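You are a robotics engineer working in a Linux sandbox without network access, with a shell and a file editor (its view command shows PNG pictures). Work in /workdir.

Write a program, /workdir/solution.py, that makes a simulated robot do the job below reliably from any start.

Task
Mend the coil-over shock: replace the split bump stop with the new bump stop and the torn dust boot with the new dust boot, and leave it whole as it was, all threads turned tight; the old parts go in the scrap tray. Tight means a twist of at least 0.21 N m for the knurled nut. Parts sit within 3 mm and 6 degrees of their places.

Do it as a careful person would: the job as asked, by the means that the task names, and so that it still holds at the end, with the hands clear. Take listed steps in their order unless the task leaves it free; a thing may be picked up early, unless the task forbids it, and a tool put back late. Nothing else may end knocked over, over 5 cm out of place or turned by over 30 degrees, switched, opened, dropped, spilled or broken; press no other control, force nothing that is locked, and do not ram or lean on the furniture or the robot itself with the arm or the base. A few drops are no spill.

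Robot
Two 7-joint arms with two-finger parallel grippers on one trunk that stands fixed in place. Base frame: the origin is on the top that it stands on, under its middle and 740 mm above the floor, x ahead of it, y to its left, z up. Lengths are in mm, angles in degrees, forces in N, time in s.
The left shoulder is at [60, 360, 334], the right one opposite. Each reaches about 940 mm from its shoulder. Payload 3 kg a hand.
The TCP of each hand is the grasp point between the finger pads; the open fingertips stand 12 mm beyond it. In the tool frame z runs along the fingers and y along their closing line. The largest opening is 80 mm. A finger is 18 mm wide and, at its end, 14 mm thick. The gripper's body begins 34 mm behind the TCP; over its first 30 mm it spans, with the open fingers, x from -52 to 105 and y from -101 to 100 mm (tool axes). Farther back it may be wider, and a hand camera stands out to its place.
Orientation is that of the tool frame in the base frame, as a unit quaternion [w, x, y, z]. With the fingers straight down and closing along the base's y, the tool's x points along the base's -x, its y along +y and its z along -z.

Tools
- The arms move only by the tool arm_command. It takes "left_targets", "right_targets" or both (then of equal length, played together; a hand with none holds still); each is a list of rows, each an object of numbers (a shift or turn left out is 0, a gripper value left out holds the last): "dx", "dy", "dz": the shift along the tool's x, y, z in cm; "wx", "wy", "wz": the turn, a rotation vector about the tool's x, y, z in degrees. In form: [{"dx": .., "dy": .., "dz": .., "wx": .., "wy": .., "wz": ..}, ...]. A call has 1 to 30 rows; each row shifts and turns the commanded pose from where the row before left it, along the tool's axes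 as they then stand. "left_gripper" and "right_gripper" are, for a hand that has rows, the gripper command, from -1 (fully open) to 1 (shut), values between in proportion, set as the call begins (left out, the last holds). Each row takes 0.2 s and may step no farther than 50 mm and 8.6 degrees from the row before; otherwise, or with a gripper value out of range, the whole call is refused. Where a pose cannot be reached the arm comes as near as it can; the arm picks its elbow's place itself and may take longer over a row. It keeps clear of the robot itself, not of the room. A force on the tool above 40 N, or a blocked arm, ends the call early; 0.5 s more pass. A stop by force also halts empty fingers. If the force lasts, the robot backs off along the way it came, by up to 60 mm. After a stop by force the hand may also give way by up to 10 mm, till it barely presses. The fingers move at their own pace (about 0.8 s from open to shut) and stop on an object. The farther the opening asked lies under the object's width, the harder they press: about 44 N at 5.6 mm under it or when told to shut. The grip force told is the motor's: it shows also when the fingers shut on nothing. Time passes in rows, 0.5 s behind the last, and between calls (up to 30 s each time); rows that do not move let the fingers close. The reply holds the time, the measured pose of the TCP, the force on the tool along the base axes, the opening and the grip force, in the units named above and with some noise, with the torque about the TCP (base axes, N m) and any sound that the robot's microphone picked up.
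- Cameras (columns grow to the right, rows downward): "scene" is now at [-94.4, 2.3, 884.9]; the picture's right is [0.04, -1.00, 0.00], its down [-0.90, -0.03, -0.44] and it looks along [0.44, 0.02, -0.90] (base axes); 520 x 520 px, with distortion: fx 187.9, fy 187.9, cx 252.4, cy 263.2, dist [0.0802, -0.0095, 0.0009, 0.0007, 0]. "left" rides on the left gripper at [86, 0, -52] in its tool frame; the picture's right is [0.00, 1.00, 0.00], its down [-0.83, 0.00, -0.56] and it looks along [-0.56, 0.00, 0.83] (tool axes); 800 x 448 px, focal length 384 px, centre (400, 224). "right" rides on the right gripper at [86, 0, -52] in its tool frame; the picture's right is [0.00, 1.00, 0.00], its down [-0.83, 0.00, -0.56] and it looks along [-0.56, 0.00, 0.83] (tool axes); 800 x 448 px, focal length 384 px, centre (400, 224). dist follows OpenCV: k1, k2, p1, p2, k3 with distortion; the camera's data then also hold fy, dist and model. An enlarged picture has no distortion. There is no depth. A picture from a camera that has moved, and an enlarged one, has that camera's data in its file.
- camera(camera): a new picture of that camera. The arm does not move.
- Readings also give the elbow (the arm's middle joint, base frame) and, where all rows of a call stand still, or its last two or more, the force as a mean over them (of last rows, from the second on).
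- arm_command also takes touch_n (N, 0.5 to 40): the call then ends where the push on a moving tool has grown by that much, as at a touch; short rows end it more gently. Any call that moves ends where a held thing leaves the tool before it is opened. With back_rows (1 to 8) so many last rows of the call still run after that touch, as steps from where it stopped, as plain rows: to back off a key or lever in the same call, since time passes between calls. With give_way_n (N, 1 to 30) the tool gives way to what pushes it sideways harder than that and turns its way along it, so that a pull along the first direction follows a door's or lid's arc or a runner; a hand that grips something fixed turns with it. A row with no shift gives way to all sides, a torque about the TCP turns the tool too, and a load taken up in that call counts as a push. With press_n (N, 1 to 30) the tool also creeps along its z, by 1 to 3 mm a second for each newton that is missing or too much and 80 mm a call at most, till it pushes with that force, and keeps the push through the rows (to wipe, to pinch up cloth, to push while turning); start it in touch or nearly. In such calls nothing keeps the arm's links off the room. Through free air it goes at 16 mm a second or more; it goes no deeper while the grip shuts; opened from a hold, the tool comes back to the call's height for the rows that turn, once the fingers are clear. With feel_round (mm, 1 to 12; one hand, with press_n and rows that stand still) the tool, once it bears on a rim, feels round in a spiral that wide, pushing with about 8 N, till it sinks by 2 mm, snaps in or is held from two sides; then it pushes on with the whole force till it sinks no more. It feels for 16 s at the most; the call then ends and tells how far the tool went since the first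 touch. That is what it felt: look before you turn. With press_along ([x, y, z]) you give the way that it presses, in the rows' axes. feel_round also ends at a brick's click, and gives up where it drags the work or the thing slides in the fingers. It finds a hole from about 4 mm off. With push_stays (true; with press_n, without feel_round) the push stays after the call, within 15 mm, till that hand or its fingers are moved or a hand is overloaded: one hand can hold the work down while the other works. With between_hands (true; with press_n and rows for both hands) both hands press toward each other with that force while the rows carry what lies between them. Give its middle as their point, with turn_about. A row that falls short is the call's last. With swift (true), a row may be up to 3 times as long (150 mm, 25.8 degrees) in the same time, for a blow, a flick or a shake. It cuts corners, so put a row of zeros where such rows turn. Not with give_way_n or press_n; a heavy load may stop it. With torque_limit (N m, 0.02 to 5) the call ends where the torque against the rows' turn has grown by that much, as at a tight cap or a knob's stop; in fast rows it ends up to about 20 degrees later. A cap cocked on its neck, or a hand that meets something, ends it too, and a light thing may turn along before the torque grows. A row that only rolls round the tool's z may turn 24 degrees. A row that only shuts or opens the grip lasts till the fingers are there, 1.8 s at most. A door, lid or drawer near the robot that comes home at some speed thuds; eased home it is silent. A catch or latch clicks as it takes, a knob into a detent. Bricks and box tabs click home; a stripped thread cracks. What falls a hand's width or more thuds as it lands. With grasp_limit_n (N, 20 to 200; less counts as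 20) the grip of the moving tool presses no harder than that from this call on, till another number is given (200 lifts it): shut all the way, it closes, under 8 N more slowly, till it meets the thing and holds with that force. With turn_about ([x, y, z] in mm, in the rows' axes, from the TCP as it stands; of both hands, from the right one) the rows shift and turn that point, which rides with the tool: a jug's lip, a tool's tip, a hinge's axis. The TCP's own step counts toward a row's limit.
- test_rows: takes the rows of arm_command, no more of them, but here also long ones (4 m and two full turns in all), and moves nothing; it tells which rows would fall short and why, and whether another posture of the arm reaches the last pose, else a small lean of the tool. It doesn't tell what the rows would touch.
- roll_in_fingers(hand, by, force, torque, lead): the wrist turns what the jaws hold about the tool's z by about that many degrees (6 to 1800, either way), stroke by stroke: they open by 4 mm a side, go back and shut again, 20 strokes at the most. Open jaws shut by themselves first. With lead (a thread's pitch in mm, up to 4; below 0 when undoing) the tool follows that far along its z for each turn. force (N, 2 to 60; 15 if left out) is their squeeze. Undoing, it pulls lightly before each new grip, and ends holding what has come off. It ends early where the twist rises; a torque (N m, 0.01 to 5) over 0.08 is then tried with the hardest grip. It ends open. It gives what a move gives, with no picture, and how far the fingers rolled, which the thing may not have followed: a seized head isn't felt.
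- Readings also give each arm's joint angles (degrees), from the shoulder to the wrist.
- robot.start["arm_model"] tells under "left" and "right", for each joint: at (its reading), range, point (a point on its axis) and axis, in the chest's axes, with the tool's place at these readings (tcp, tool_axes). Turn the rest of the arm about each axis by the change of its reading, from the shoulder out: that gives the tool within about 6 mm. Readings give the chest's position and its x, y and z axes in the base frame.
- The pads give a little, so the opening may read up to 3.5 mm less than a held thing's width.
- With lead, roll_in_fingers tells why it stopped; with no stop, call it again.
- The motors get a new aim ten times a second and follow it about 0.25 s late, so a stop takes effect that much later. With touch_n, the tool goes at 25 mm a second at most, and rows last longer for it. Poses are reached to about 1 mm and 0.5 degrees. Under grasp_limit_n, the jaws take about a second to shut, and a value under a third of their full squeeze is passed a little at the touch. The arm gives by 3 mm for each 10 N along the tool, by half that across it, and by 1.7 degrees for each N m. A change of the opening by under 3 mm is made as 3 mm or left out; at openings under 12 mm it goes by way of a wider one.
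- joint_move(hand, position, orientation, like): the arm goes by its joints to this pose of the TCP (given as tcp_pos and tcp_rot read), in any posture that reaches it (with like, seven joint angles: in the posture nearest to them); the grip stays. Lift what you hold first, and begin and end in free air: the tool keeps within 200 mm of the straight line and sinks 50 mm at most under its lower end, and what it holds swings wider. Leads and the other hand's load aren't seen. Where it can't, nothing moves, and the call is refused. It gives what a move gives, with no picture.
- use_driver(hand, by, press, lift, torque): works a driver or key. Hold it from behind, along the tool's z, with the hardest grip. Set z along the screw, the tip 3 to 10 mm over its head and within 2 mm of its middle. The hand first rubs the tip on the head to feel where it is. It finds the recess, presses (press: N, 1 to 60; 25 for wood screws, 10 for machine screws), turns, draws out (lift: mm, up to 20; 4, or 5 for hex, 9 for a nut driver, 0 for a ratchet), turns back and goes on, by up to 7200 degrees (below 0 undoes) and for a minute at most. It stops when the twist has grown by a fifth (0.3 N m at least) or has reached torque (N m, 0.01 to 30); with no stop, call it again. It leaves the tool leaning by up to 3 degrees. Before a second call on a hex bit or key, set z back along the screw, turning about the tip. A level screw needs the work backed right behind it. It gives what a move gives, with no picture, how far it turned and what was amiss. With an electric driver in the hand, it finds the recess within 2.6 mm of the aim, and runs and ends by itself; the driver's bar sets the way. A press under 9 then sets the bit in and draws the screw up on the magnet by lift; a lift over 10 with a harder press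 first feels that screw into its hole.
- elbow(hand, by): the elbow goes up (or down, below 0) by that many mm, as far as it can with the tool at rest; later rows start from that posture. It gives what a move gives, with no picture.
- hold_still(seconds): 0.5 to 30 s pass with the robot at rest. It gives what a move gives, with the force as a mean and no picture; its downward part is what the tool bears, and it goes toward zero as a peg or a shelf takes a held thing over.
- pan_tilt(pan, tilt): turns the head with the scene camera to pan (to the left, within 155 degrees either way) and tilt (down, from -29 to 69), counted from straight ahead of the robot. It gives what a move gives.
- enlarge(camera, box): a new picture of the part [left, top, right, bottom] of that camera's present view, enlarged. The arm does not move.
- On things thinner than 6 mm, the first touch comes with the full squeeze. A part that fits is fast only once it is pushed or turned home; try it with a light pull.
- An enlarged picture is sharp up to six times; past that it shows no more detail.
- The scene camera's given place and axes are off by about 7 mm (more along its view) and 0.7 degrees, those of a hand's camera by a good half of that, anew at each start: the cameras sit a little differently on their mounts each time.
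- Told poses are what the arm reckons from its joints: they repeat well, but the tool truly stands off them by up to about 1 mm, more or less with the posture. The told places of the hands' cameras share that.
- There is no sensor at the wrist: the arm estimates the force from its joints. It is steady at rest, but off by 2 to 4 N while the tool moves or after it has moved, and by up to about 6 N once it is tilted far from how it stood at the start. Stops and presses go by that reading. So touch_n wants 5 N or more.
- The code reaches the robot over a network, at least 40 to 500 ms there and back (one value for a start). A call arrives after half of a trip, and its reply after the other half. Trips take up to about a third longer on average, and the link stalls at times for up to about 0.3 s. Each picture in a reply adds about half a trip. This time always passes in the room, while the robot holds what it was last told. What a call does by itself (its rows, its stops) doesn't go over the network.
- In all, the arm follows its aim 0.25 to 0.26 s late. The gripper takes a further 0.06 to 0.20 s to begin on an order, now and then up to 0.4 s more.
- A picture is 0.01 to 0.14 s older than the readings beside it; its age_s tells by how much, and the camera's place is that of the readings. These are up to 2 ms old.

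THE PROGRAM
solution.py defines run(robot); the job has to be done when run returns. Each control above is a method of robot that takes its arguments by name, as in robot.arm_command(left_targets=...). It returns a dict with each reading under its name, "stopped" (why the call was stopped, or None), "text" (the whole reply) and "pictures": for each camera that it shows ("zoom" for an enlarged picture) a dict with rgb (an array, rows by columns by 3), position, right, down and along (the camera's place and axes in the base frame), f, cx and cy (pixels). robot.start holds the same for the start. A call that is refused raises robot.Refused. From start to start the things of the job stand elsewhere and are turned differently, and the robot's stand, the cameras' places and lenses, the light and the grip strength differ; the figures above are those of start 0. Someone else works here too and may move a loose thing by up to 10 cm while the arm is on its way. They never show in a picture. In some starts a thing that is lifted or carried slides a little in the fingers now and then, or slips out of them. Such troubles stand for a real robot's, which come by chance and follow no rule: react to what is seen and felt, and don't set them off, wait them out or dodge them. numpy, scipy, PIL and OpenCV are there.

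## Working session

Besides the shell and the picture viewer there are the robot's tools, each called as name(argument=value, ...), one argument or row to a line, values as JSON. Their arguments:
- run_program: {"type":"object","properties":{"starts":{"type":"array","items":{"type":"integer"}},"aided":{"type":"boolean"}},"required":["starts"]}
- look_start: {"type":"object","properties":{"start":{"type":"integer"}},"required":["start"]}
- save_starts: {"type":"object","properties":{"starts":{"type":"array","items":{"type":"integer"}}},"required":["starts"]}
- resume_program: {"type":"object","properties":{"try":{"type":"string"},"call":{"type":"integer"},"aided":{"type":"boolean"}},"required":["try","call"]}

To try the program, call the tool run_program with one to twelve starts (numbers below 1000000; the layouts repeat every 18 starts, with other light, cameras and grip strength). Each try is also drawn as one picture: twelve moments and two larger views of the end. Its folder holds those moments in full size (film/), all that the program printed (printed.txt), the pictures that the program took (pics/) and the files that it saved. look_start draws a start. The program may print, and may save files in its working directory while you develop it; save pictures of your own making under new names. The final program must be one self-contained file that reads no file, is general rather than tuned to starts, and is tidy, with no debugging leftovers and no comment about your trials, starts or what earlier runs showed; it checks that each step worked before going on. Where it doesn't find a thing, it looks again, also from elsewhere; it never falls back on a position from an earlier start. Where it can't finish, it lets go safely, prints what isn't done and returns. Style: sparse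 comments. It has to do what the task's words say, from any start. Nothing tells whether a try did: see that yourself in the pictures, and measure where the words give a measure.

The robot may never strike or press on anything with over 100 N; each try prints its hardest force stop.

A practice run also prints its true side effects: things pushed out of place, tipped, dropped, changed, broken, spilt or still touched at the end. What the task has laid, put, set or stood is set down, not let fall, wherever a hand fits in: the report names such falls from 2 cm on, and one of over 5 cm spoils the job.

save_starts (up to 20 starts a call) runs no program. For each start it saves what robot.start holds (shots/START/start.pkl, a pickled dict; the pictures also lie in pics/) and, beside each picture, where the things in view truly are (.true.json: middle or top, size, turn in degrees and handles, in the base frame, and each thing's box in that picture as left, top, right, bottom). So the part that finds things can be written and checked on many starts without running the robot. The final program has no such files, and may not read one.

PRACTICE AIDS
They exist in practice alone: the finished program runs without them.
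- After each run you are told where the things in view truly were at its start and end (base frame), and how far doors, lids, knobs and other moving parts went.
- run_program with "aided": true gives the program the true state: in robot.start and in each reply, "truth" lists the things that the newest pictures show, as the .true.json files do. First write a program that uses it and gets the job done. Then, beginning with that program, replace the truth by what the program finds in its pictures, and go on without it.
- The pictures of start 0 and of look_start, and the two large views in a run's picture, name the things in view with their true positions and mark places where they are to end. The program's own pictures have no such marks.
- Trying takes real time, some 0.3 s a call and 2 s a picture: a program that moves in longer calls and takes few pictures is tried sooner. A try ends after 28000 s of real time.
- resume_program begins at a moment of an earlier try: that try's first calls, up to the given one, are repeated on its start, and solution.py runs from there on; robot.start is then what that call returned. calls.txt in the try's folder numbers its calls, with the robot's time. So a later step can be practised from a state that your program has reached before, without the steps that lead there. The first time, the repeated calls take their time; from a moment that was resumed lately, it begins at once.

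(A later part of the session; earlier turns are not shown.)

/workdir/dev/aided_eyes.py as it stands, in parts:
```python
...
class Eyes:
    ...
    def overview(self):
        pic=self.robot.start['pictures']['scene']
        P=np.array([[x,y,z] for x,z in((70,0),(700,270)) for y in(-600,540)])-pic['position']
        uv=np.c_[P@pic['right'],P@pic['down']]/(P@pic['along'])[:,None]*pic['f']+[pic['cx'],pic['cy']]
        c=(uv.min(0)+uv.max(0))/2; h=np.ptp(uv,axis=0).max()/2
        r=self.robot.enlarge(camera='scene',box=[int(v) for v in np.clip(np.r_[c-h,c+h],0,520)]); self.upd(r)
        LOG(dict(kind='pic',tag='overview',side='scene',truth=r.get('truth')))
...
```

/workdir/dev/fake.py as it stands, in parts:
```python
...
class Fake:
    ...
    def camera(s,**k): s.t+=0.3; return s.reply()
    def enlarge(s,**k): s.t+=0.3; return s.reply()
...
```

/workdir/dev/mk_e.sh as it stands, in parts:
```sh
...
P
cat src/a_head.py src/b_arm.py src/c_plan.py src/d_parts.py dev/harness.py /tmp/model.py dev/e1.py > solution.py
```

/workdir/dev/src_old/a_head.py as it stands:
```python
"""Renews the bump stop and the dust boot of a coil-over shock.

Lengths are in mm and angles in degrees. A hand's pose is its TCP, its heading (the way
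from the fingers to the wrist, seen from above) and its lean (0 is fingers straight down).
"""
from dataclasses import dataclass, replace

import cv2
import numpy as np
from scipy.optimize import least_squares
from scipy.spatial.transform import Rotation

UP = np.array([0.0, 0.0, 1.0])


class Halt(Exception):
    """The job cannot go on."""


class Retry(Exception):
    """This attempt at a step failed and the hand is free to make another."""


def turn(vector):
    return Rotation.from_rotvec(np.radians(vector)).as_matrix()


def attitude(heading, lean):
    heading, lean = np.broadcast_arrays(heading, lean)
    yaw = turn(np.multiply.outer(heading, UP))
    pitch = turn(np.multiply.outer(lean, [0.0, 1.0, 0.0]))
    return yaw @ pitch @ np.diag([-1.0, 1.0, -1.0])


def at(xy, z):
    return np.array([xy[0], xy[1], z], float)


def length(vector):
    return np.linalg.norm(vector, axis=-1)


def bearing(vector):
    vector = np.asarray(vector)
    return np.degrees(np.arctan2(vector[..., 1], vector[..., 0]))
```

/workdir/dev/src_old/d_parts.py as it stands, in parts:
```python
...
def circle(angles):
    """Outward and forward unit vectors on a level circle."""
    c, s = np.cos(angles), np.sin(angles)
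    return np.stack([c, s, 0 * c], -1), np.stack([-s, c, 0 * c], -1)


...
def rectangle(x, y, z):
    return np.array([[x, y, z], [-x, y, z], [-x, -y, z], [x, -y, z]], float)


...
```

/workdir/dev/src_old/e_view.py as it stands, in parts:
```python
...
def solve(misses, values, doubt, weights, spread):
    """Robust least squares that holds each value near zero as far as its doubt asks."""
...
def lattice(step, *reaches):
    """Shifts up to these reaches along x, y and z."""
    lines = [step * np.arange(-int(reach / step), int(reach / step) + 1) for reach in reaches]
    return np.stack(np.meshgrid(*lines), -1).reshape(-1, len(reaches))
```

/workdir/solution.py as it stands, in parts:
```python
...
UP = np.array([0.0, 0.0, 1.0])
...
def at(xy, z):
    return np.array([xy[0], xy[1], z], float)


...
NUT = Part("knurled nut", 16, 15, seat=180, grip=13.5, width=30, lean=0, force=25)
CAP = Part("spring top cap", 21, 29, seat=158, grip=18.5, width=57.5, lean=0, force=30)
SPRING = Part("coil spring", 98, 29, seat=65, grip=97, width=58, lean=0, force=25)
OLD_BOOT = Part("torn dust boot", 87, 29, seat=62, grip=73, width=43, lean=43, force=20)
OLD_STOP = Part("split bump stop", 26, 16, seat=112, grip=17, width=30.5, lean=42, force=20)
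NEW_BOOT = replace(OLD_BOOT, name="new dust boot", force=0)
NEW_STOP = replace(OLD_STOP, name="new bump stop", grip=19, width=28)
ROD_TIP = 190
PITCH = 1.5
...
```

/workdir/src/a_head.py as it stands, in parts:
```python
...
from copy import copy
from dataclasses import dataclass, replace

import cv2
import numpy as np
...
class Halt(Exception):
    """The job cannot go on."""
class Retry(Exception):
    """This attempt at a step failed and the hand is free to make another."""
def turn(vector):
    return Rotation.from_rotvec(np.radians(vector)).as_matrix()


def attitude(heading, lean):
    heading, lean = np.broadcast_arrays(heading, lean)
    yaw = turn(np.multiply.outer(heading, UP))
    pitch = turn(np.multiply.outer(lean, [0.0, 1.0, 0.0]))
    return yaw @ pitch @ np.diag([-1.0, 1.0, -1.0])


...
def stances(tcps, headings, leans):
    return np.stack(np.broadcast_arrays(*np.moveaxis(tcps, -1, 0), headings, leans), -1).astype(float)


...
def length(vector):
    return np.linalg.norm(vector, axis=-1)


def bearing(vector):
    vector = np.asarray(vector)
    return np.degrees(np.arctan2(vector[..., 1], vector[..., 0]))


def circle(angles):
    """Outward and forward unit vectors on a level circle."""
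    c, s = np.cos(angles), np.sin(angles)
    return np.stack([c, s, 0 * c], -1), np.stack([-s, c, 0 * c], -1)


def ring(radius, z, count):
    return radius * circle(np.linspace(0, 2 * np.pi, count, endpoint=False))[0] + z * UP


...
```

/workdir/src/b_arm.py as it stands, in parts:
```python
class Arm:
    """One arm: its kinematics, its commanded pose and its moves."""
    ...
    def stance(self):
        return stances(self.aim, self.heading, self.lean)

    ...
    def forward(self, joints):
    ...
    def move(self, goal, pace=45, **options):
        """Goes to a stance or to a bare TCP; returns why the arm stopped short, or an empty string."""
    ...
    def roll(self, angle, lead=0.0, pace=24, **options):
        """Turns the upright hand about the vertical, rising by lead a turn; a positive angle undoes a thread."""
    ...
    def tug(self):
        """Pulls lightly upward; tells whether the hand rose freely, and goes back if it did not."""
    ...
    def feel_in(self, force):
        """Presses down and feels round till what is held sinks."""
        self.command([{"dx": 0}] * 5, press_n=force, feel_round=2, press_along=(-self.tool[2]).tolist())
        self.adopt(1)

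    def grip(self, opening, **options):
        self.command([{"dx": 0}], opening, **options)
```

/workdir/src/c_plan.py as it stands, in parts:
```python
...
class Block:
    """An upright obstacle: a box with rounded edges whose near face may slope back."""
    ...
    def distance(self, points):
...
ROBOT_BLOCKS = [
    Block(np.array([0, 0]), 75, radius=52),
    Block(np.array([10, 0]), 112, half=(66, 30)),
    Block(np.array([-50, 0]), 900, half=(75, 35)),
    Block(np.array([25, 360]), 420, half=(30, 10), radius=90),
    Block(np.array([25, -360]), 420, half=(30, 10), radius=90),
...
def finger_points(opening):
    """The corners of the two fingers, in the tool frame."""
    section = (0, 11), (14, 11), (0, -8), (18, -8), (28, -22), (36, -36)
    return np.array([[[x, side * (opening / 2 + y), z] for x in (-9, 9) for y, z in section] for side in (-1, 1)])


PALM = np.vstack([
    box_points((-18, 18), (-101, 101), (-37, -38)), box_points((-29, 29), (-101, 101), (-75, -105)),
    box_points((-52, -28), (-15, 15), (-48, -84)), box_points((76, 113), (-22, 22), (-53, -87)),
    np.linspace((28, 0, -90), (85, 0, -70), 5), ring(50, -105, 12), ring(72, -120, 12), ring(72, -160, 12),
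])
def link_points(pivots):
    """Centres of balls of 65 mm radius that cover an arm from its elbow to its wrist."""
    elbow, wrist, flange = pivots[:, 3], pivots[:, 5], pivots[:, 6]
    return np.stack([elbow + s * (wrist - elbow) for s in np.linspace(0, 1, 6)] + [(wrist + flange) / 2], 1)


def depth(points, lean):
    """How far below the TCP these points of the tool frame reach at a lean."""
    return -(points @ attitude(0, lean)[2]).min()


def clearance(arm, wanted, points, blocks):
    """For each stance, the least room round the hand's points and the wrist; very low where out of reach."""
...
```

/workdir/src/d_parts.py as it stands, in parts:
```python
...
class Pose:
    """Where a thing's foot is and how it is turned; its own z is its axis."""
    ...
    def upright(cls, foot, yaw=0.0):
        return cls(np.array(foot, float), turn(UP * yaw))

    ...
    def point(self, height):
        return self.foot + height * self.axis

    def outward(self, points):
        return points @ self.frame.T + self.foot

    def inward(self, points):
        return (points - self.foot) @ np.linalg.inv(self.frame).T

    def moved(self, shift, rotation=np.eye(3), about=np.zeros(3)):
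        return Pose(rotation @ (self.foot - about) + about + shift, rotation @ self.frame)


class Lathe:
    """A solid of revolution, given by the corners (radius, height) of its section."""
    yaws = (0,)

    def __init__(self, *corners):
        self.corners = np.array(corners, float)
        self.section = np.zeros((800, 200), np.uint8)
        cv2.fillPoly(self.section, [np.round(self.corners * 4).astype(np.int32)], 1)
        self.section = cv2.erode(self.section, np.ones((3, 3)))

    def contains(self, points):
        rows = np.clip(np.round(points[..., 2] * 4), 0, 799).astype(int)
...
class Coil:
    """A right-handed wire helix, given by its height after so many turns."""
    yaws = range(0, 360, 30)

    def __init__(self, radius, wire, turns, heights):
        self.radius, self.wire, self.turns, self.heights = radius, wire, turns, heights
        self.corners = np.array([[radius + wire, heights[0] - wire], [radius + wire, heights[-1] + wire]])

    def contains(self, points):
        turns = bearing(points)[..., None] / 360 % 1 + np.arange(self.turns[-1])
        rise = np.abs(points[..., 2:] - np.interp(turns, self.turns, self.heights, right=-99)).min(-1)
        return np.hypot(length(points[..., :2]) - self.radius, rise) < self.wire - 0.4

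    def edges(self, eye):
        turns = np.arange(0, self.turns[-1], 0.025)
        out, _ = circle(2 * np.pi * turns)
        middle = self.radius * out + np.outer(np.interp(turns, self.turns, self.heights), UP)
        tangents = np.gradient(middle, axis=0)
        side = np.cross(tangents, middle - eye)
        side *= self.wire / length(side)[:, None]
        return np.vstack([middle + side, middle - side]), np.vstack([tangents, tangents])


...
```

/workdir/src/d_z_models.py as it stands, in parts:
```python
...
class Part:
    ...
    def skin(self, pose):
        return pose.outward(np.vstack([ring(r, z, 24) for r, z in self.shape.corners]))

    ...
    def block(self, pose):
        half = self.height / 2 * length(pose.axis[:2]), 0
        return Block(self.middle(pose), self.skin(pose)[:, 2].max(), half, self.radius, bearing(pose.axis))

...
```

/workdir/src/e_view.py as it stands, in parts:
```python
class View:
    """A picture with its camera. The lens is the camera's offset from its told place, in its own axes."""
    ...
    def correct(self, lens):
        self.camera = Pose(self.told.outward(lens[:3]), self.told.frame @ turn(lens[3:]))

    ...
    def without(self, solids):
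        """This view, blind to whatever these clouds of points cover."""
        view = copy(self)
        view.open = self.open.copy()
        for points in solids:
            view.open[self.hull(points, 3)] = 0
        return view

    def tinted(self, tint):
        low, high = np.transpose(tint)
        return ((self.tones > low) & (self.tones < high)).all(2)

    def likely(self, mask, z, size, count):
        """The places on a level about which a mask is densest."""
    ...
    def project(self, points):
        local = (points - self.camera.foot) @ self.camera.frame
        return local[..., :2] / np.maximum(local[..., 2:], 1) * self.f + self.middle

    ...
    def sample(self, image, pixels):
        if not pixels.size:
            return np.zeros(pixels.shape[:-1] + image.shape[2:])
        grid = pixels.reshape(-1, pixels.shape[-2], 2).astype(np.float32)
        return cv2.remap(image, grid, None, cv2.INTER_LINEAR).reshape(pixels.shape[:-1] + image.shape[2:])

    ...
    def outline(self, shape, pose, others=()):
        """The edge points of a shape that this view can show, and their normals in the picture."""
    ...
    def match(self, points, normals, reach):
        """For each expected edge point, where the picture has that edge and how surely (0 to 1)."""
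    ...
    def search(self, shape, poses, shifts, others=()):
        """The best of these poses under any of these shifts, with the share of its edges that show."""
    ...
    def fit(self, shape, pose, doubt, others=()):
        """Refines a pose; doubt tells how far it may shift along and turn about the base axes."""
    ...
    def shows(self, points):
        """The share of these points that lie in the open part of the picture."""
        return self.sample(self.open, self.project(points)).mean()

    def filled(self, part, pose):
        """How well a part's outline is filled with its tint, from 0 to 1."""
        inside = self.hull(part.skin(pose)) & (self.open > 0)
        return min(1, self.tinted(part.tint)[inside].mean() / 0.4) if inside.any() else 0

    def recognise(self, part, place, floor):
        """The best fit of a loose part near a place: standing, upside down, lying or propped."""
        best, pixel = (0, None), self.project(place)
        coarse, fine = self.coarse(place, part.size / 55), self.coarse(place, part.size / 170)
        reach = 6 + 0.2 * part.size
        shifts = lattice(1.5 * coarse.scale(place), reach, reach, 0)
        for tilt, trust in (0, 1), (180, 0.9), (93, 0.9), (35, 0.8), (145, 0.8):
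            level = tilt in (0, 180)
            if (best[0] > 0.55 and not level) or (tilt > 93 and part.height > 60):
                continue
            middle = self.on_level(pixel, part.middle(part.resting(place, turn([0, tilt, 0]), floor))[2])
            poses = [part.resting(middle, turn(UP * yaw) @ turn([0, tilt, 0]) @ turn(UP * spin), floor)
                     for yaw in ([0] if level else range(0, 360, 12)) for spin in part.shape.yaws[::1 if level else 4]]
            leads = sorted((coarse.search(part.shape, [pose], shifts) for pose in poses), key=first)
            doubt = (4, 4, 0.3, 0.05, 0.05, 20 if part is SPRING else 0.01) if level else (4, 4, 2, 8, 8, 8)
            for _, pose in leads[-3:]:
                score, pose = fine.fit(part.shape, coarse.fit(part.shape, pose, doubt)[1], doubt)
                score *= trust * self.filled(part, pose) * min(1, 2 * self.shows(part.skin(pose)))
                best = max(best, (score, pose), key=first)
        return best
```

```bash
cd /workdir; python3 - <<'P'
def sub(f,a,b):
    s=open(f).read(); assert s.count(a)==1,(f,a,s.count(a)); open(f,'w').write(s.replace(a,b))
f='src/e_view.py'
sub(f,"for _, pose in leads[-3:]:","for _, pose in leads if level else leads[-4:]:")
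sub(f,"part.size / 55","part.size / 65")
P
cat > src/f_bench.py <<'E'
class Bench:
    """What is known of the things on the bench, and the looks that tell it."""

    def __init__(self, robot):
        self.robot = robot
        self.head, self.head_shift = View(robot.start["pictures"]["scene"]), np.zeros(3)
        self.shock = self.tray = self.leaflet = self.overview = None
        self.places, self.false_leads = {}, []

    def rod(self, height):
        return self.shock.foot + UP * height

    def height(self, part):
        """How high on the shock a part sits; 0 if it is elsewhere."""
        offset = self.places[part].foot - self.shock.foot if part in self.places else 0 * UP
        return offset[2] if length(offset[:2]) < 8 and offset[2] > 40 else 0

    def in_tray(self, points):
        return (np.abs(self.tray.inward(points)[..., :2]) < (82, 72)).all(-1)

    def floor(self, point):
        on_plate = (np.abs(self.shock.inward(point)[:2]) < (45, 60)).all()
        return 8 if on_plate else 4 if self.in_tray(point) else 0

    def bare(self, spots):
        """Which of these spots the overview showed as plain bench."""
        plain = (self.overview.tinted(PALE) & ~self.overview.busy).astype(np.float32)
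        return self.overview.sample(plain, self.overview.project(spots[:, None] + lattice(12, 48, 48, 0))).mean(1) > 0.9

    def blocks(self, but=None, shock=True):
        if self.shock is None:
            return []
        blocks = [part.block(pose) for part, pose in self.places.items() if part is not but and (shock or not self.height(part))]
        if shock:
            blocks += [Block(self.shock.foot, top, radius=radius) for radius, top in COLUMN]
            blocks.append(Block(self.shock.foot, 14, (45, 60), yaw=self.shock.yaw))
        for x, y, half in (84.5, 0, (3, 77)), (-84.5, 0, (3, 77)), (0, 74.5, (87, 3)), (0, -74.5, (87, 3)):
            blocks.append(Block(self.tray.outward(at((x, y), 0)), 35, half, yaw=self.tray.yaw))
        return blocks + [Block(self.leaflet.foot, 268, (97, 210), 8, self.leaflet.yaw, 0.55)]

    def solids(self, but):
        """Clouds of points that cover the known things."""
        column = [np.vstack([ring(radius, 8, 12), ring(radius, top, 12)]) + self.shock.foot for radius, top in COLUMN]
        others = [part.skin(pose) for part, pose in self.places.items() if part is not but]
        return column + others + [self.leaflet.outward(LEAFLET.points)]

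    def head_view(self, points):
        """An enlarged picture from the head that takes in these points."""
        pixels = self.head.project(points)
        middle, half = (pixels.min(0) + pixels.max(0)) / 2, np.ptp(pixels, axis=0).max() / 2
        box = np.clip(np.r_[middle - half, middle + half], 0, len(self.head.rgb))
        view = View(self.robot.enlarge(camera="scene", box=box.astype(int).tolist())["pictures"]["zoom"])
        view.camera = view.camera.moved(self.head_shift)
        return view

    def hand_view(self, arm):
        view = View(self.robot.camera(camera=arm.side)["pictures"][arm.side], arm.lens)
        return view.without(arm.tcp + finger_points(arm.width) @ arm.tool.T)

    def survey(self):
        """Finds the tray, the leaflet and, the first time, the shock."""
        for tilt in None, 66, 56:
            if tilt:
                self.robot.pan_tilt(pan=0, tilt=tilt)
                self.head = View(self.robot.camera(camera="scene")["pictures"]["scene"])
            view = self.head_view(np.array([[x, y, z] for x, z in ((70, 0), (700, 270)) for y in (-600, 560)]))
            blue, red, printed = view.tinted(BLUE), view.tinted(RED), view.tinted(PALE) & view.busy
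            shock = (1, self.shock) if self.shock else view.spot(WHOLE, view.likely(blue, 8, 90, 4), range(-90, 90, 6), (36, 36))
            tray = view.spot(TRAY, view.likely(red, 20, 150, 2), range(0, 180, 4), (24, 24))
            leaflet = view.spot(LEAFLET, view.likely(printed, 230, 300, 2), range(-30, 31, 2), (150, 130))
            if min(shock[0], tray[0], leaflet[0]) > 0.42:
                break
        for name, (score, _), least in ("shock", shock, 0.42), ("scrap tray", tray, 0.36), ("leaflet", leaflet, 0.2):
            if score < least:
                raise Halt("could not find the " + name)
        self.shock, self.tray, self.leaflet, self.overview = shock[1], tray[1], leaflet[1], view

    def calibrate(self, arm, views):
        """Solves views of the whole shock for the hand camera's offset and the shock's place as this arm reckons it."""
        def shock(values):
            return self.shock.moved(values[6:9], turn(UP * values[9]), self.shock.foot)

        def matched(view, pose, reach):
            points, normals = view.outline(WHOLE, pose)
            return view, pose.inward(points), normals, *view.match(points, normals, reach)

        def misses(values):
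            for view in views:
                view.correct(values[:6])
            return np.concatenate([((view.project(shock(values).outward(points)) - targets) * normals).sum(1)
                                   for view, points, normals, targets, _ in found])

        def solved(values, spreads):
            sure = np.concatenate([match[4] for match in found])
            for spread in spreads:
                values = solve(misses, values, np.r_[4, 4, 8, 0.6, 0.6, 0.6, 20, 20, 1, 3], sure, spread)
            return np.mean(sure * np.exp(-(misses(values) / 1.2) ** 2)), values

        values, found = np.zeros(10), []
        for view in views:
            _, pose = view.search(WHOLE, [shock(values)], lattice(0.9, 9, 9, 9) if found else lattice(1.5, 30, 30, 9))
            found.append(matched(view, view.fit(WHOLE, pose, (4, 4, 4, 0.6, 0.6, 2))[1], 2))
            _, values = solved(values, (20, 4, 1))
        for reach in 3, 2:
            found = [matched(view, shock(values), reach) for view in views]
            score, values = solved(values, (0.7,))
        if score > 0.5:
            arm.lens, arm.shock = values[:6], shock(values)
            shift = at(arm.shock.foot - self.shock.foot, 0)
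            self.shock, self.tray, self.leaflet = arm.shock, self.tray.moved(shift), self.leaflet.moved(shift)
            self.head_shift, self.overview.camera = self.head_shift + shift, self.overview.camera.moved(shift)

    def see_tray(self, view):
        score, pose = view.without(self.solids(None)).spot(TRAY, [self.tray.foot], self.tray.yaw + np.arange(-6, 7, 3), (20, 20))
        if score > 0.4:
            self.tray = pose
        return score > 0.4

    def see_on_rod(self, view, part):
        """Looks for a part anywhere between its seat and the rod's tip."""
        best, hiding = (0, None), [(ROD, self.shock)]
        heights = np.outer(np.arange(-2, ROD_TIP + 1 - part.seat, 0.6), UP)
        shifts = (lattice(0.6, 1.2, 1.2, 0)[:, None] + heights).reshape(-1, 3)
        for yaw in part.shape.yaws:
            _, pose = view.search(part.shape, [Pose.upright(self.rod(part.seat), yaw)], shifts, hiding)
            pose = Pose(at(self.shock.foot, pose.foot[2]), pose.frame)
            best = max(best, view.fit(part.shape, pose, (0.5, 0.5, 3, 0.5, 0.5, part.shape.spin), hiding), key=first)
        return self.keep(part, best[0] and best[0] * view.filled(part, best[1]), best[1], 0.29)

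    def sight(self, view, part):
        """The best fit of a loose part in a view: where it was last seen, else where its tint shows."""
        view = view.without(self.solids(part))
        known = [part.middle(self.places[part])] if part in self.places else []
        leads = [place for place in view.likely(view.tinted(part.tint) & view.busy, part.height / 2, part.size, 10)
                 if all(length(place - last) < 140 for last in known) and self.could_hold(place)]
        best = 0, None
        for place in known + leads[:3]:
            best = max(best, view.recognise(part, place, self.floor(place)), key=first)
            if best[0] > 0.5:
                break
        return best

    def could_hold(self, place):
        offset = place - self.shock.foot
        return (offset[0] < 380 and abs(offset[1]) < 600 and place[0] > 20
                and all(block.distance(place) > 0 for block in ROBOT_BLOCKS)
                and all(length(place - lead) > 30 for lead in self.false_leads))

    def keep(self, part, score, pose, least=0.4):
        if score > least:
            self.places[part] = pose
        return score > least

    def see_loose(self, view, part):
        return self.keep(part, *self.sight(view, part))

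    def refresh(self, view, but=None):
        """Follows the loose parts in a view, since someone may have moved them."""
        for part, pose in list(self.places.items()):
            if part is not but and not self.height(part) and view.without(self.solids(part)).shows(part.skin(pose)) > 0.6:
                self.keep(part, *self.sight(view, part), 0.5)

    def scan(self, parts):
        """Searches the bench for loose parts with the head camera, a piece at a time."""
        tiles = [rectangle(240, 250, 0) + (x, self.shock.foot[1] + y, 0) for x in (210, 510) for y in (-370, 0, 370)]
        views = [self.head_view(tile) for tile in tiles]
        for part in parts:
            self.keep(part, *max((self.sight(view, part) for view in views), key=first))


E
python3 - <<'P'
def sub(f,a,b):
    s=open(f).read(); assert s.count(a)==1,(f,a,s.count(a)); open(f,'w').write(s.replace(a,b))
f='/workdir/src/d_parts.py'
sub(f,"    yaws = (0,)\n","    yaws, spin = (0,), 0.01\n")
sub(f,"    yaws = range(0, 360, 30)\n","    yaws, spin = range(0, 360, 30), 20\n")
sub('/workdir/src/e_view.py',"20 if part is SPRING else 0.01","part.shape.spin")
P
cat > src/g_hands.py <<'E'
@dataclass
class Option:
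    score: float
    room: float
    arm: Arm
    stance: np.ndarray
    opening: float


class Hands:
    """Moves one arm at a time among the things on the bench, and minds what it holds."""

    def __init__(self, robot, bench):
        self.bench = bench
        self.arms = [Arm(robot, "left"), Arm(robot, "right")]
        self.arm = self.arms[0]
        self.held = self.hold = None

    def points(self, opening):
        """The fingers and what they hold, in the tool frame."""
        return np.vstack([*finger_points(opening)] + ([self.held.skin(self.hold)] if self.held else []))

    def best(self, arm, wanted, opening, blocks, cost=0, enough=30):
        """The best of these stances: one with room round it that can be reached from above."""
        above = np.maximum(wanted, (-np.inf, -np.inf, 280, -np.inf, -np.inf))
        points = self.points(opening)
        room = np.minimum(clearance(arm, wanted, points, blocks), clearance(arm, above, points, []))
        scores = np.minimum(room, enough) - cost - np.abs(wanted[:, 3] - arm.heading) / 60 - 5 * (arm is not self.arm)
        i = np.argmax(scores - 100 * (room < 2))
        return Option(scores[i] - 100 * (room[i] < 2), room[i], arm, wanted[i], opening)

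    def go(self, goal):
        """A move through free air."""
        for _ in range(4):
            stopped = self.arm.move(goal)
            if stopped and self.held:
                self.check_hold()
            if stopped and "left the tool" not in stopped:
                raise Retry("the hand met something")
            if not stopped and length(self.arm.tcp - goal[:3]) < 3:
                return
        raise Retry("the hand fell short")

    def travel(self, goal):
        """Rises, crosses at the lowest height that is clear and comes down to a stance."""
        arm, points, blocks = self.arm, self.points(self.arm.width), self.bench.blocks()
        start = arm.stance
        lowest = 125 + max(depth(points, lean) for lean in (start[4], goal[4]))
        away = bearing((start + goal)[:2] / 2 - arm.shoulder)
        turning = arm.shoulder + 430 * circle(np.radians(away))[0][:2]
        detour = [np.r_[turning, 0, away + end[3] - bearing(end[:2] - arm.shoulder), 0] for end in (start, goal)]
        best = 0, None
        for via, height in [(via, height) for via in ([], detour) for height in np.arange(lowest, 450, 30)]:
            stops = [np.r_[stop[:2], max(stop[2], height), stop[3:]] for stop in (start, *via, goal)]
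            path = np.vstack([arm.path(a, b, 25) for a, b in zip(stops, stops[1:])])
            best = max(best, (clearance(arm, path, points, blocks).min(), stops), key=first)
            if best[0] > 20 or (best[0] > 10 and height > 419):
                break
        if best[1] is None:
            raise Retry("there is no clear way")
        for stop in best[1] + [goal]:
            if length(stop - arm.stance) > 1:
                self.go(stop)

    def lower(self, goal, slack):
        """Goes down by feel; tells whether the hand got within slack of the goal."""
        for _ in range(6):
            before = self.arm.tcp[2]
            self.arm.move(goal, touch_n=7)
            if self.arm.tcp[2] - goal[2] < slack or before - self.arm.tcp[2] < 1.5:
                break
        return self.arm.tcp[2] - goal[2] < slack

    def lift(self, z):
        for _ in range(4):
            if not self.arm.move(at(self.arm.aim, z), touch_n=12):
                return
            self.check_hold()
        raise Retry("it does not lift")

    def park(self):
        arm = self.arm
        spot = arm.shoulder + (290, arm.sign * 170)
        self.travel(np.r_[spot, 440, bearing(spot - arm.shoulder) - arm.sign * 45, 0])
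        tcp, _, pivots, _ = arm.forward(arm.joints[None])
        for other in self.arms:
            if other is not arm:
                other.in_the_way = np.vstack([link_points(pivots)[0], (tcp + pivots[:, 6]) / 2, (pivots[:, 0] + pivots[:, 3]) / 2])

    def use(self, arm):
        if arm is not self.arm:
            self.park()
            self.arm = arm
            self.bench.shock = arm.shock or self.bench.shock

    def look(self):
        view = self.bench.hand_view(self.arm)
        return view.without([self.held.skin(self.hold.moved(self.arm.tcp, self.arm.tool))]) if self.held else view

    def grasp(self, part):
        arm = self.arm
        if part.force:
            arm.grip(0, grasp_limit_n=part.force)
        else:
            arm.grip(part.width - 2.5, grasp_limit_n=20)
        if not -9 < arm.width - part.width < 3:
            raise Retry("the fingers did not close on it")
        self.take(part)

    def take(self, part):
        hold = self.bench.places.pop(part).moved(-self.arm.tool.T @ self.arm.tcp, self.arm.tool.T)
        self.held, self.hold = part, hold.moved((0, -part.middle(hold)[1], 0))
        self.check_hold(4)

    def check_hold(self, reach=8):
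        """Looks how the held part sits in the fingers; raises Retry if it has gone."""
        arm, part = self.arm, self.held
        view = self.bench.hand_view(arm)
        squash = np.diag([1, min(1, (arm.width + 1) / part.width) if part.soft else 1, 1])
        for wider in 1, 2:
            guess = Pose(self.hold.foot, squash @ self.hold.frame).moved(arm.tcp, arm.tool)
            pivots = [guess.moved(0, turn(arm.tool[:, 1] * angle), arm.tcp) for angle in range(8 - 8 * wider ** 2, 8 * wider ** 2, 8)]
            _, pose = view.search(part.shape, pivots, lattice(0.6, reach * wider, 1.2, reach * wider) @ arm.tool.T)
            score, pose = view.fit(part.shape, pose, (3, 3, 3, 1.5, 1.5, min(part.shape.spin, 1)))
            if score * view.filled(part, pose) > 0.3 and arm.width > part.width - 9:
                hold = pose.moved(-arm.tool.T @ arm.tcp, arm.tool.T)
                self.hold = Pose(hold.foot, np.linalg.inv(squash) @ hold.frame)
                return
        if arm.width < part.width - 9 or view.filled(part, guess) < 0.5 * (not part.force):
            self.held = None
            raise Retry("it slipped out of the fingers")

    def release(self, opening):
        self.bench.places[self.held] = self.hold.moved(self.arm.tcp, self.arm.tool)
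        self.held = None
        self.arm.grip(opening)

    def back_off(self):
        if not self.held:
            self.arm.grip(min(80, max(self.arm.width, 40) + 12))
        self.arm.move(at(self.arm.aim, max(self.arm.aim[2], ROD_TIP + 25 + depth(self.points(80), self.arm.lean))), touch_n=15)


E
```

```text
(no output)
```

```bash
cd /workdir; python3 - <<'P'
def sub(f,a,b):
    s=open(f).read(); assert s.count(a)==1,(f,a,s.count(a)); open(f,'w').write(s.replace(a,b))
sub('src/a_head.py','def circle(angles):','''def wrap(angle):
    return (angle + 180) % 360 - 180


def circle(angles):''')
f='src/f_bench.py'
sub(f,'''    def in_tray(self, points):''','''    def seated(self, part):
        return abs(self.height(part) - part.seat) < 3.5

    def in_tray(self, points):''')
sub(f,'''            self.head_shift, self.overview''','''            self.places = {part: pose.moved(shift) for part, pose in self.places.items()}
            self.head_shift, self.overview''')
sub(f,"and all(length(place - lead) > 30 for lead in self.false_leads))","and sum(length(place - lead) < 30 for lead in self.false_leads) < 2)")
f='src/g_hands.py'
sub(f,'''        scores = np.minimum(room, enough) - cost - np.abs(wanted[:, 3] - arm.heading) / 60 - 5 * (arm is not self.arm)
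        i = np.argmax(scores - 100 * (room < 2))
        return Option(scores[i] - 100 * (room[i] < 2), room[i], arm, wanted[i], opening)
''','''        swing = np.abs(wanted[:, 3] - arm.heading)
        scores = np.minimum(room, enough) - 100 * (room < 2) - cost - swing / 60 - 2 * (swing > 4) - 5 * (arm is not self.arm)
        i = np.argmax(scores)
        return Option(scores[i], room[i], arm, wanted[i], opening)
''')
sub(f,'''@dataclass
class Option:
    score: float
    room: float
    arm: Arm
    stance: np.ndarray
    opening: float
''','''class Option(NamedTuple):
    score: float
    room: float
    arm: Arm
    stance: np.ndarray
    opening: float

    def raised(self, z):
        return np.r_[self.stance[:2], z, self.stance[3:]]
''')
sub('src/a_head.py','from dataclasses import dataclass, replace\n','from dataclasses import dataclass, replace\nfrom typing import NamedTuple\n')
sub(f,'''        self.held = self.hold = None

''','''        self.held = self.hold = None
        self.turned = {}

''')
sub(f,'''        self.check_hold(4)
''','''        self.turned[part] = self.turned.get(part, 0) - self.arm.heading
        self.check_hold(4)
''')
sub(f,'''        self.held = None
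        self.arm.grip(opening)
''','''        self.turned[self.held] += self.arm.heading
        self.held = None
        self.arm.grip(opening)
''')
sub(f,'''    def release(self, opening):''','''    def upright_lean(self):
        """The lean at which the held part is upright."""
        return 11 + wrap(np.degrees(np.arctan2(self.hold.axis[0], -self.hold.axis[2])) - 11)

    def holds_well(self):
        """Whether the held part can go onto the shock in this grip."""
        part, (aside, _, height) = self.held, self.hold.inward(np.zeros(3))
        centred = part is not NUT or abs(part.middle(self.hold)[0]) < 1.6
        return abs(self.upright_lean() - part.lean) < 5 and -5 < height - part.grip < 9 and centred

    def landing_height(self, lean):
        """How high over a floor the TCP is when the held part, or else the hand, comes down on it."""
        return max(depth(self.held.skin(self.hold), lean), depth(finger_points(80), lean) + 2, depth(PALM, lean) + 6)

    def release(self, opening):''')
sub(f,'part, (aside, _, height) = self.held, self.hold.inward(np.zeros(3))','part, height = self.held, self.hold.inward(np.zeros(3))[2]')
P
cat > src/h_job.py <<'E'
class Job:
    def __init__(self, robot):
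        self.bench = Bench(robot)
        self.hands = Hands(robot, self.bench)
        self.tight = False
        self.steps = (
            [(f"take off the {part.name}", part, self.set_aside, self.stands_aside) for part in (NUT, CAP, SPRING)]
            + [(f"put the {part.name} in the scrap tray", part, self.scrap, self.scrapped) for part in (OLD_BOOT, OLD_STOP)]
            + [(f"fit the {part.name}", part, self.put_on, self.bench.seated) for part in (NEW_STOP, NEW_BOOT, SPRING, CAP)]
            + [(f"screw the {NUT.name} tight", NUT, self.screw_on, lambda _: self.tight)]
            + [(f"check that the {part.name} is in the scrap tray", part, self.scrap, self.scrapped) for part in (OLD_BOOT, OLD_STOP)]
        )

    @property
    def arm(self):
        return self.hands.arm

    def carry_out(self):
        self.prepare()
        while self.steps:
            self.bring(*self.steps[0])
            if self.steps.pop(0)[2] == self.screw_on:
                self.hands.park()
                self.bench.survey()
                self.bench.scan([OLD_BOOT, OLD_STOP])
        self.hands.park()

    def prepare(self):
        hands, bench = self.hands, self.bench
        for arm in hands.arms:
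            hands.use(arm)
        hands.park()
        bench.survey()
        bench.places = {part: Pose.upright(bench.rod(part.seat)) for part in (OLD_STOP, OLD_BOOT, SPRING, CAP, NUT)}
        for arm in reversed(hands.arms):
            self.calibrate(arm)
        hands.park()
        bench.scan([NEW_BOOT, NEW_STOP])
        for part in NEW_BOOT, NEW_STOP:
            self.sweep(part)

    def calibrate(self, arm):
        hands, bench = self.hands, self.bench
        hands.use(arm)
        arm.grip(80)
        for offset in 0, 35:
            views, headings = [], arm.headings(bench.shock.foot)
            for swing, lean, tcp in ((220, 40, (10, 110, 310)), (250, 0, (0, 0, 235)), (140, 0, (0, 0, 235)),
                                     (30, 0, (0, 0, 235)), (100, 40, (-45, -70, 270))):
                wanted = stances(bench.rod(0) + turn(np.outer(headings, UP)) @ tcp, headings, lean)
                cost = np.abs(np.abs(headings - headings[0]) - swing - offset) / 8
                hands.travel(hands.best(arm, wanted, 80, bench.blocks(), cost).stance)
                views.append(hands.look())
            bench.calibrate(arm, views)
            if arm.shock:
                return
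        raise Halt(f"the {arm.side} hand's camera does not make out the shock")

    def bring(self, title, part, deliver, done):
        """Fetches and delivers a part till it is seen to be where it belongs."""
        for _ in range(10):
            try:
                if not self.hands.held:
                    if part not in self.bench.places:
                        self.find(part)
                    if done(part):
                        return
                    self.take_off(part) if self.bench.height(part) else self.pick_up(part)
                deliver(part)
            except Retry as trouble:
                print(f"Trying again to {title}: {trouble}")
                self.hands.back_off()
                self.bench.places.pop(part, None)
        raise Halt(f"too many attempts to {title}")

    def let_go(self):
        for _ in range(3):
            try:
                self.hands.back_off()
                if self.hands.held:
                    self.set_aside(self.hands.held)
                return self.hands.park()
            except (Halt, Retry) as trouble:
                print("While letting go:", trouble)

    # Looking for parts

    def find(self, part):
        self.bench.see_loose(self.hands.look(), part)
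        if part not in self.bench.places and not self.inspect(part):
            self.hands.park()
            self.bench.scan([part])
            self.sweep(part)

    def inspect(self, part):
        """Looks for a part on the shock, from a second side if need be."""
        hands, bench, arm = self.hands, self.bench, self.arm
        headings = arm.headings(bench.shock.foot)
        for cost in 0, 30 * (np.abs(headings - arm.heading) < 70):
            hands.travel(hands.best(arm, stances(bench.rod(228), headings, 0), arm.width, bench.blocks(), cost, 15).stance)
            if bench.see_on_rod(hands.look(), part):
                return True
        bench.places.pop(part, None)
        return False

    def sweep(self, part):
        """Searches the bench with the hand cameras, unless the part has been found."""
        hands, bench = self.hands, self.bench
        for x, y in (110, 0), (0, -330), (0, 330), (-90, 0), (160, -330), (160, 330), (-110, -480), (-110, 480):
            if part in bench.places:
                return
            tcp = bench.rod(330) + (x, y, 0)
            option = max((hands.best(arm, stances(tcp, arm.headings(tcp), 25), 80, bench.blocks()) for arm in hands.arms), key=first)
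            if option.room > 15:
                hands.use(option.arm)
                self.arm.grip(80)
                hands.travel(option.stance)
                bench.see_loose(hands.look(), part)
        if part not in bench.places:
            raise Halt(f"could not find the {part.name}")

    # Fetching

    def take_off(self, part):
        hands, bench, arm = self.hands, self.bench, self.arm
        arm.grip(part.opening)
        if not self.inspect(part):
            raise Retry("it is not on the shock")
        if part is NUT:
            self.unscrew()
        else:
            foot = bench.rod(part.seat if bench.seated(part) else bench.height(part))
            bench.places[part] = Pose(foot, bench.places[part].frame)
            wanted = stances(foot + UP * part.grip, arm.headings(foot, 5), part.lean)
            option = hands.best(arm, wanted, part.opening, bench.blocks(shock=False))
            hands.travel(option.raised(ROD_TIP + 35))
            self.close_on(part, option)
        if part is SPRING:
            self.shake_off_boot()
        hands.lift(ROD_TIP + 15 + part.grip)
        hands.check_hold()

    def shake_off_boot(self):
        """The boot clings to the spring: wiggles the spring on its way up till the boot is seen to stay behind."""
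        hands, bench, start = self.hands, self.bench, self.arm.aim
        boot = OLD_BOOT if bench.height(OLD_BOOT) else NEW_BOOT
        for attempt in range(3):
            if attempt:
                hands.lower(start, 3)
            hands.lift(start[2] + 7)
            for x, y in (2, 0), (-2, 0), (0, 2), (0, -2), (0, 0):
                self.arm.move(start + (x, y, 7))
            hands.lift(start[2] + 95)
            hands.check_hold()
            if bench.see_on_rod(hands.look(), boot) and bench.seated(boot):
                return

    def close_on(self, part, option):
        self.hands.go(option.raised(part.skin(self.bench.places[part])[:, 2].max() + 20))
        if not self.hands.lower(option.stance, 2.5):
            raise Retry("the fingers met something")
        self.hands.grasp(part)

    def pick_up(self, part):
        hands, bench = self.hands, self.bench
        hover = np.inf
        for _ in range(8):
            option = self.choose_grip(part, bench.places[part])
            if option.room < 2:
                raise Halt(f"cannot get at the {part.name}")
            change = np.abs(option.stance - self.arm.stance)
            above = option.arm is self.arm and length(change[:2]) < 6 and change[3:].max() < 12 and hover < np.inf
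            hands.use(option.arm)
            if abs(self.arm.width - option.opening) > 3:
                self.arm.grip(option.opening)
            if above and hover < 200:
                self.close_on(part, option)
                hands.lift(self.arm.aim[2] + 25)
                return hands.check_hold()
            hover = part.skin(bench.places[part])[:, 2].max() + 40 if above else 215
            (hands.go if above else hands.travel)(option.raised(hover))
            view = hands.look()
            if not bench.see_loose(view, part):
                bench.false_leads.append(part.middle(bench.places[part]))
                raise Retry("it is not where it was")
            bench.refresh(view, part)
        raise Retry("it does not stay in one place")

    def choose_grip(self, part, pose):
        """The grip in which a loose part goes onto the shock if there is room for it, else one to stand it elsewhere."""
        hands, blocks, options = self.hands, self.bench.blocks(part), []
        standing = pose.tilt < 12
        tcp = pose.point(part.grip if standing else part.waist)
        for arm in hands.arms if standing else ():
            headings = arm.headings(tcp, 5)
            back = wrap(headings - hands.turned.get(part, 0) - arm.headings(self.bench.shock.foot).mean())
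            cost = 8 * (np.abs(back) > 110) * (part in (CAP, SPRING))
            options.append(hands.best(arm, stances(tcp, headings, part.lean), part.opening, blocks, cost))
        if options and max(options, key=first).room > 9:
            return max(options, key=first)
        tcp[2] = max(tcp[2], self.bench.floor(tcp) + 16)
        for arm in hands.arms:
            headings = arm.headings(tcp)
            if 12 <= pose.tilt < 168:
                along = bearing(pose.axis) + 180 * np.arange(-3, 4)
                headings = along[(along > headings.min()) & (along < headings.max())]
            wanted = stances(tcp, headings[:, None], np.arange(-30, 51, 10)).reshape(-1, 5)
            tools = attitude(wanted[:, 3], wanted[:, 4])
            axis = pose.axis @ tools
            still_tilted = np.maximum(np.abs(wrap(np.degrees(np.arctan2(axis[:, 0], -axis[:, 2])) - 11)) - 39, 0)
            hits_palm = ((part.skin(pose) - tcp) @ tools[:, :, 2].T).min(0) < -33
            for opening in part.opening, min(80, part.width + 12):
                cost = 8 + still_tilted / 2 + 100 * hits_palm + (part.opening - opening) / 2
                options.append(hands.best(arm, wanted, opening, blocks, cost, 20))
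        return max(options, key=first)

    # Setting down

    def stands_aside(self, part):
        pose = self.bench.places[part]
        return not self.bench.height(part) and pose.tilt < 12

    def scrapped(self, part):
        return self.bench.in_tray(part.middle(self.bench.places[part]))

    def set_aside(self, part):
        self.set_down(part, lambda: self.choose_spot(part))

    def scrap(self, part):
        self.set_down(part, lambda: self.choose_tray_spot(part), tray=True)

    def landing(self, part, spot, leans, blocks, enough, cost=0):
        """The best stance for setting the held part down on a spot, as upright as can be."""
        hands, upright = self.hands, self.hands.upright_lean()
        headings, wanted, costs = self.arm.headings(spot), [], []
        for lean in leans:
            height, tilt = hands.landing_height(lean), abs(lean - upright)
            tcps = spot + UP * height - attitude(headings, lean) @ part.middle(hands.hold) * (1, 1, 0)
            wanted.append(stances(tcps, headings, lean))
            falls_back = part.height < part.radius and tilt > 72
            costs.append(cost + tilt / 4 + (height - depth(part.skin(hands.hold), lean)) / 2 + 30 * falls_back)
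        return hands.best(self.arm, np.vstack(wanted), part.opening, blocks, np.repeat(costs, len(headings)), enough)

    def choose_spot(self, part):
        """A landing near the shock that is clear of all things and of the way to the parts still needed."""
        bench, blocks = self.bench, self.bench.blocks()
        spots = lattice(15, 220, 400, 0) + at(bench.shock.foot, 0)
        reach = length(spots[:, :2] - self.arm.shoulder)
        spots = spots[(spots[:, 0] > 140) & (reach > 300) & (reach < 700) & ~bench.in_tray(spots)]
        free = np.min([block.distance(spots) for block in blocks + ROBOT_BLOCKS], 0) - part.radius
        for other, pose in bench.places.items():
            if other not in (OLD_BOOT, OLD_STOP) and not bench.height(other):
                stance = self.choose_grip(other, pose).stance
                points = stance[:3] + np.vstack([*finger_points(66), PALM]) @ attitude(*stance[3:]).T
                low = points[points[:, 2] < part.height + 20]
                free = np.minimum(free, length(spots[:, None, :2] - low[:, :2]).min(1, initial=999) - part.radius + 50)
        scores = np.minimum(free, 80) - length(spots - bench.shock.foot) / 12 - 100 * ~bench.bare(spots)
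        upright = self.hands.upright_lean()
        leans = [upright] if -28 < upright < 50 else np.clip(np.arange(-60, 91, 10), min(upright, 50), max(upright, -30))
        options = []
        for spot in spots[np.argsort(-scores)[:120:4]]:
            option = self.landing(part, spot, np.unique(leans), blocks, 30)
            again = stances(spot + UP * part.grip, self.arm.headings(spot), part.lean)
            room = min(option.room, self.hands.best(self.arm, again, part.opening, blocks, loaded=False).room)
            options.append((room, option))
            if room > 25:
                break
        return max(options, key=first)[1]

    def choose_tray_spot(self, part):
        """The boot goes into a corner, which leaves room for the bump stop."""
        bench, blocks = self.bench, self.bench.blocks()
        upright = np.clip(self.hands.upright_lean(), -30, 50)
        offsets = lattice(1, 1, 1, 0) * (70 - part.radius, 60 - part.radius, 0)
        return max((self.landing(part, bench.tray.outward(offset + 4 * UP), upright * np.array([1, 0.7, 0.3]), blocks, 12,
                                 -length(offset) / 10 * (part is OLD_BOOT)) for offset in offsets), key=first)

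    def set_down(self, part, choose, tray=False):
        hands, bench, arm = self.hands, self.bench, self.arm
        option = choose()
        for _ in range(4):
            if option.room < 2:
                raise Halt(f"there is no room to set the {part.name} down")
            hands.travel(option.raised(option.stance[2] + 110))
            hands.check_hold()
            view = hands.look()
            bench.refresh(view)
            if tray and not bench.see_tray(view):
                hands.park()
                bench.survey()
                bench.scan([other for other in (OLD_BOOT, OLD_STOP) if other in bench.places and not bench.height(other)])
            elif (hands.best(arm, option.stance[None], part.opening, bench.blocks()).room > 0.6 * min(option.room, 25)
                  and bench.in_tray(option.stance[:3]) == tray):
                break
            option = choose()
        else:
            raise Retry("the place for it keeps changing")
        floor, lean = bench.floor(option.stance[:3]), option.stance[4]
        hands.go(option.raised(floor + hands.landing_height(lean) + 22))
        hands.check_hold()
        height = hands.landing_height(lean)
        press = min(6, height - depth(finger_points(80), lean) - 2, height - depth(PALM, lean) - 6)
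        if not hands.lower(option.raised(floor + height - press), press + 5):
            raise Retry("something is in the way")
        hands.release(part.opening)
        hands.go(option.raised(floor + part.size + 50))
        if not bench.see_loose(hands.look(), part):
            raise Retry("it is not where it was set down")

    # Fitting

    def over_rod(self, height, heading):
        """The stance that holds the part in line with the rod, its foot at this height."""
        part, hold = self.hands.held, self.hands.hold
        return np.r_[self.bench.rod(height + part.height / 2) - attitude(heading, part.lean) @ part.middle(hold), heading, part.lean]

    def line_up(self, part, heading):
        """Brings the part just over the rod's tip; stands it aside for a new grip if it is not held well."""
        hands = self.hands
        for move, gap in (hands.travel, 25), (hands.go, 7), (hands.go, 5):
            if not hands.holds_well():
                self.set_aside(part)
                return False
            move(self.over_rod(ROD_TIP + gap, heading))
            if gap > 5:
                hands.check_hold()
        return True

    def put_on(self, part):
        hands, bench, arm = self.hands, self.bench, self.arm
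        headings, as_it_was = arm.headings(bench.shock.foot, 5), -hands.turned[part]
        headings += (as_it_was - headings[0] + 2.5) % 5 - 2.5
        cost = 15 * (np.abs(wrap(headings - as_it_was)) > 1) * (part in (CAP, SPRING))
        wanted = stances(bench.rod(part.seat + part.grip), headings, part.lean)
        heading = hands.best(arm, wanted, part.opening, bench.blocks(shock=False), cost).stance[3]
        if not self.line_up(part, heading):
            return
        goal = self.over_rod(part.seat, heading)[:3]
        for _ in range(6):
            if "left the tool" in arm.move(goal - 5 * UP, touch_n=7):
                hands.check_hold()
            elif arm.tcp[2] - goal[2] > 3.5 and part.force:
                arm.feel_in(10)
                goal = at(arm.tcp, goal[2])
            if arm.tcp[2] - goal[2] < 3.5:
                hands.release(part.opening)
                hands.lift(ROD_TIP + 35)
                return self.inspect(part)
        raise Retry("it does not go down to its seat")

    # The nut

    def swing(self):
        """The lowest and the highest heading that the hand can take on the nut."""
        headings = self.arm.headings(self.bench.shock.foot)
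        wanted = stances(self.bench.rod(NUT.seat + NUT.grip), headings, 0)
        usable = headings[clearance(self.arm, wanted, self.hands.points(50), self.bench.blocks(shock=False)) > 10]
        return usable.min(), usable.max()

    def round_nut(self, heading):
        """Opens, turns to a heading and sets the fingers round the nut again; returns the nut's height."""
        hands, bench, arm = self.hands, self.bench, self.arm
        arm.grip(42)
        hands.go(at(bench.shock.foot, arm.aim[2]))
        arm.roll(heading - arm.heading)
        if not bench.see_on_rod(hands.look(), NUT):
            raise Retry("it is not on the rod")
        hands.go(bench.rod(max(bench.height(NUT), NUT.seat - 0.7) + NUT.grip))
        return bench.height(NUT)

    def unscrew(self):
        hands, bench, arm = self.hands, self.bench, self.arm
        low, high = self.swing()
        hands.travel(np.r_[bench.rod(228), low, 0])
        if not hands.lower(bench.rod(bench.height(NUT) + NUT.grip), 2.5):
            raise Retry("the fingers met something")
        for _ in range(16):
            height = self.round_nut(low)
            arm.grip(0, grasp_limit_n=200 if height < NUT.seat + 1.5 else NUT.force)
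            arm.roll(high - low, PITCH)
            if height > NUT.seat + 5 and arm.tug():
                bench.places[NUT] = Pose.upright(arm.tcp - UP * NUT.grip)
                return hands.take(NUT)
        raise Halt("the nut does not come off")

    def screw_on(self, _):
        hands, arm = self.hands, self.arm
        low, high = self.swing()
        for attempt in range(4):
            if not self.line_up(NUT, high):
                return
            hands.lower(self.over_rod(ROD_TIP - 7, high), 9)
            if attempt:
                arm.feel_in(8)
            arm.roll(low - high, pace=20, press_n=4)
            if not arm.tug():
                hands.release(42)
                return self.tighten(low, high)
            hands.lift(ROD_TIP + 25 + NUT.grip)
            hands.check_hold()
        raise Halt("the nut's thread does not catch")

    def tighten(self, low, high):
        """Runs the nut down till it sinks no more, then turns on with the hardest grip till the fingers slip."""
        arm, height = self.arm, np.inf
        for _ in range(20):
            before, height = height, self.round_nut(high)
            if height > NUT.seat + 1.5 or height < before - 0.5:
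                arm.grip(0, grasp_limit_n=20)
                arm.roll(low - high, PITCH, pace=20, torque_limit=0.3)
                continue
            arm.grip(0, grasp_limit_n=200)
            twists = []
            for _ in range(24):
                arm.roll(-3)
                twists.append(arm.twist)
            if np.ptp(twists[:16]) > 0.35 or np.mean(twists[:16]) > 0.3:
                arm.grip(NUT.opening)
                self.hands.lift(ROD_TIP + 40)
                self.tight = self.inspect(NUT) and self.bench.seated(NUT)
                return
        raise Halt("the nut does not come tight")


def run(robot):
    job = Job(robot)
    try:
        job.carry_out()
        print("Done: the shock has its new bump stop and dust boot, and the old ones are in the scrap tray.")
    except (Halt, Retry, robot.Refused) as trouble:
        print(f"Stopped: {trouble}. Not done:", "; ".join(step[0] for step in job.steps))
        job.let_go()
E
python3 - <<'P'
def sub(f,a,b):
    s=open(f).read(); assert s.count(a)==1,(f,a,s.count(a)); open(f,'w').write(s.replace(a,b))
f='/workdir/src/g_hands.py'
sub(f,"cost=0, enough=30):","cost=0, enough=30, loaded=True):")
sub(f,"        points = self.points(opening)\n        room","        points = self.points(opening) if loaded else np.vstack(finger_points(opening))\n        room")
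P
```

```text
(no output)
```

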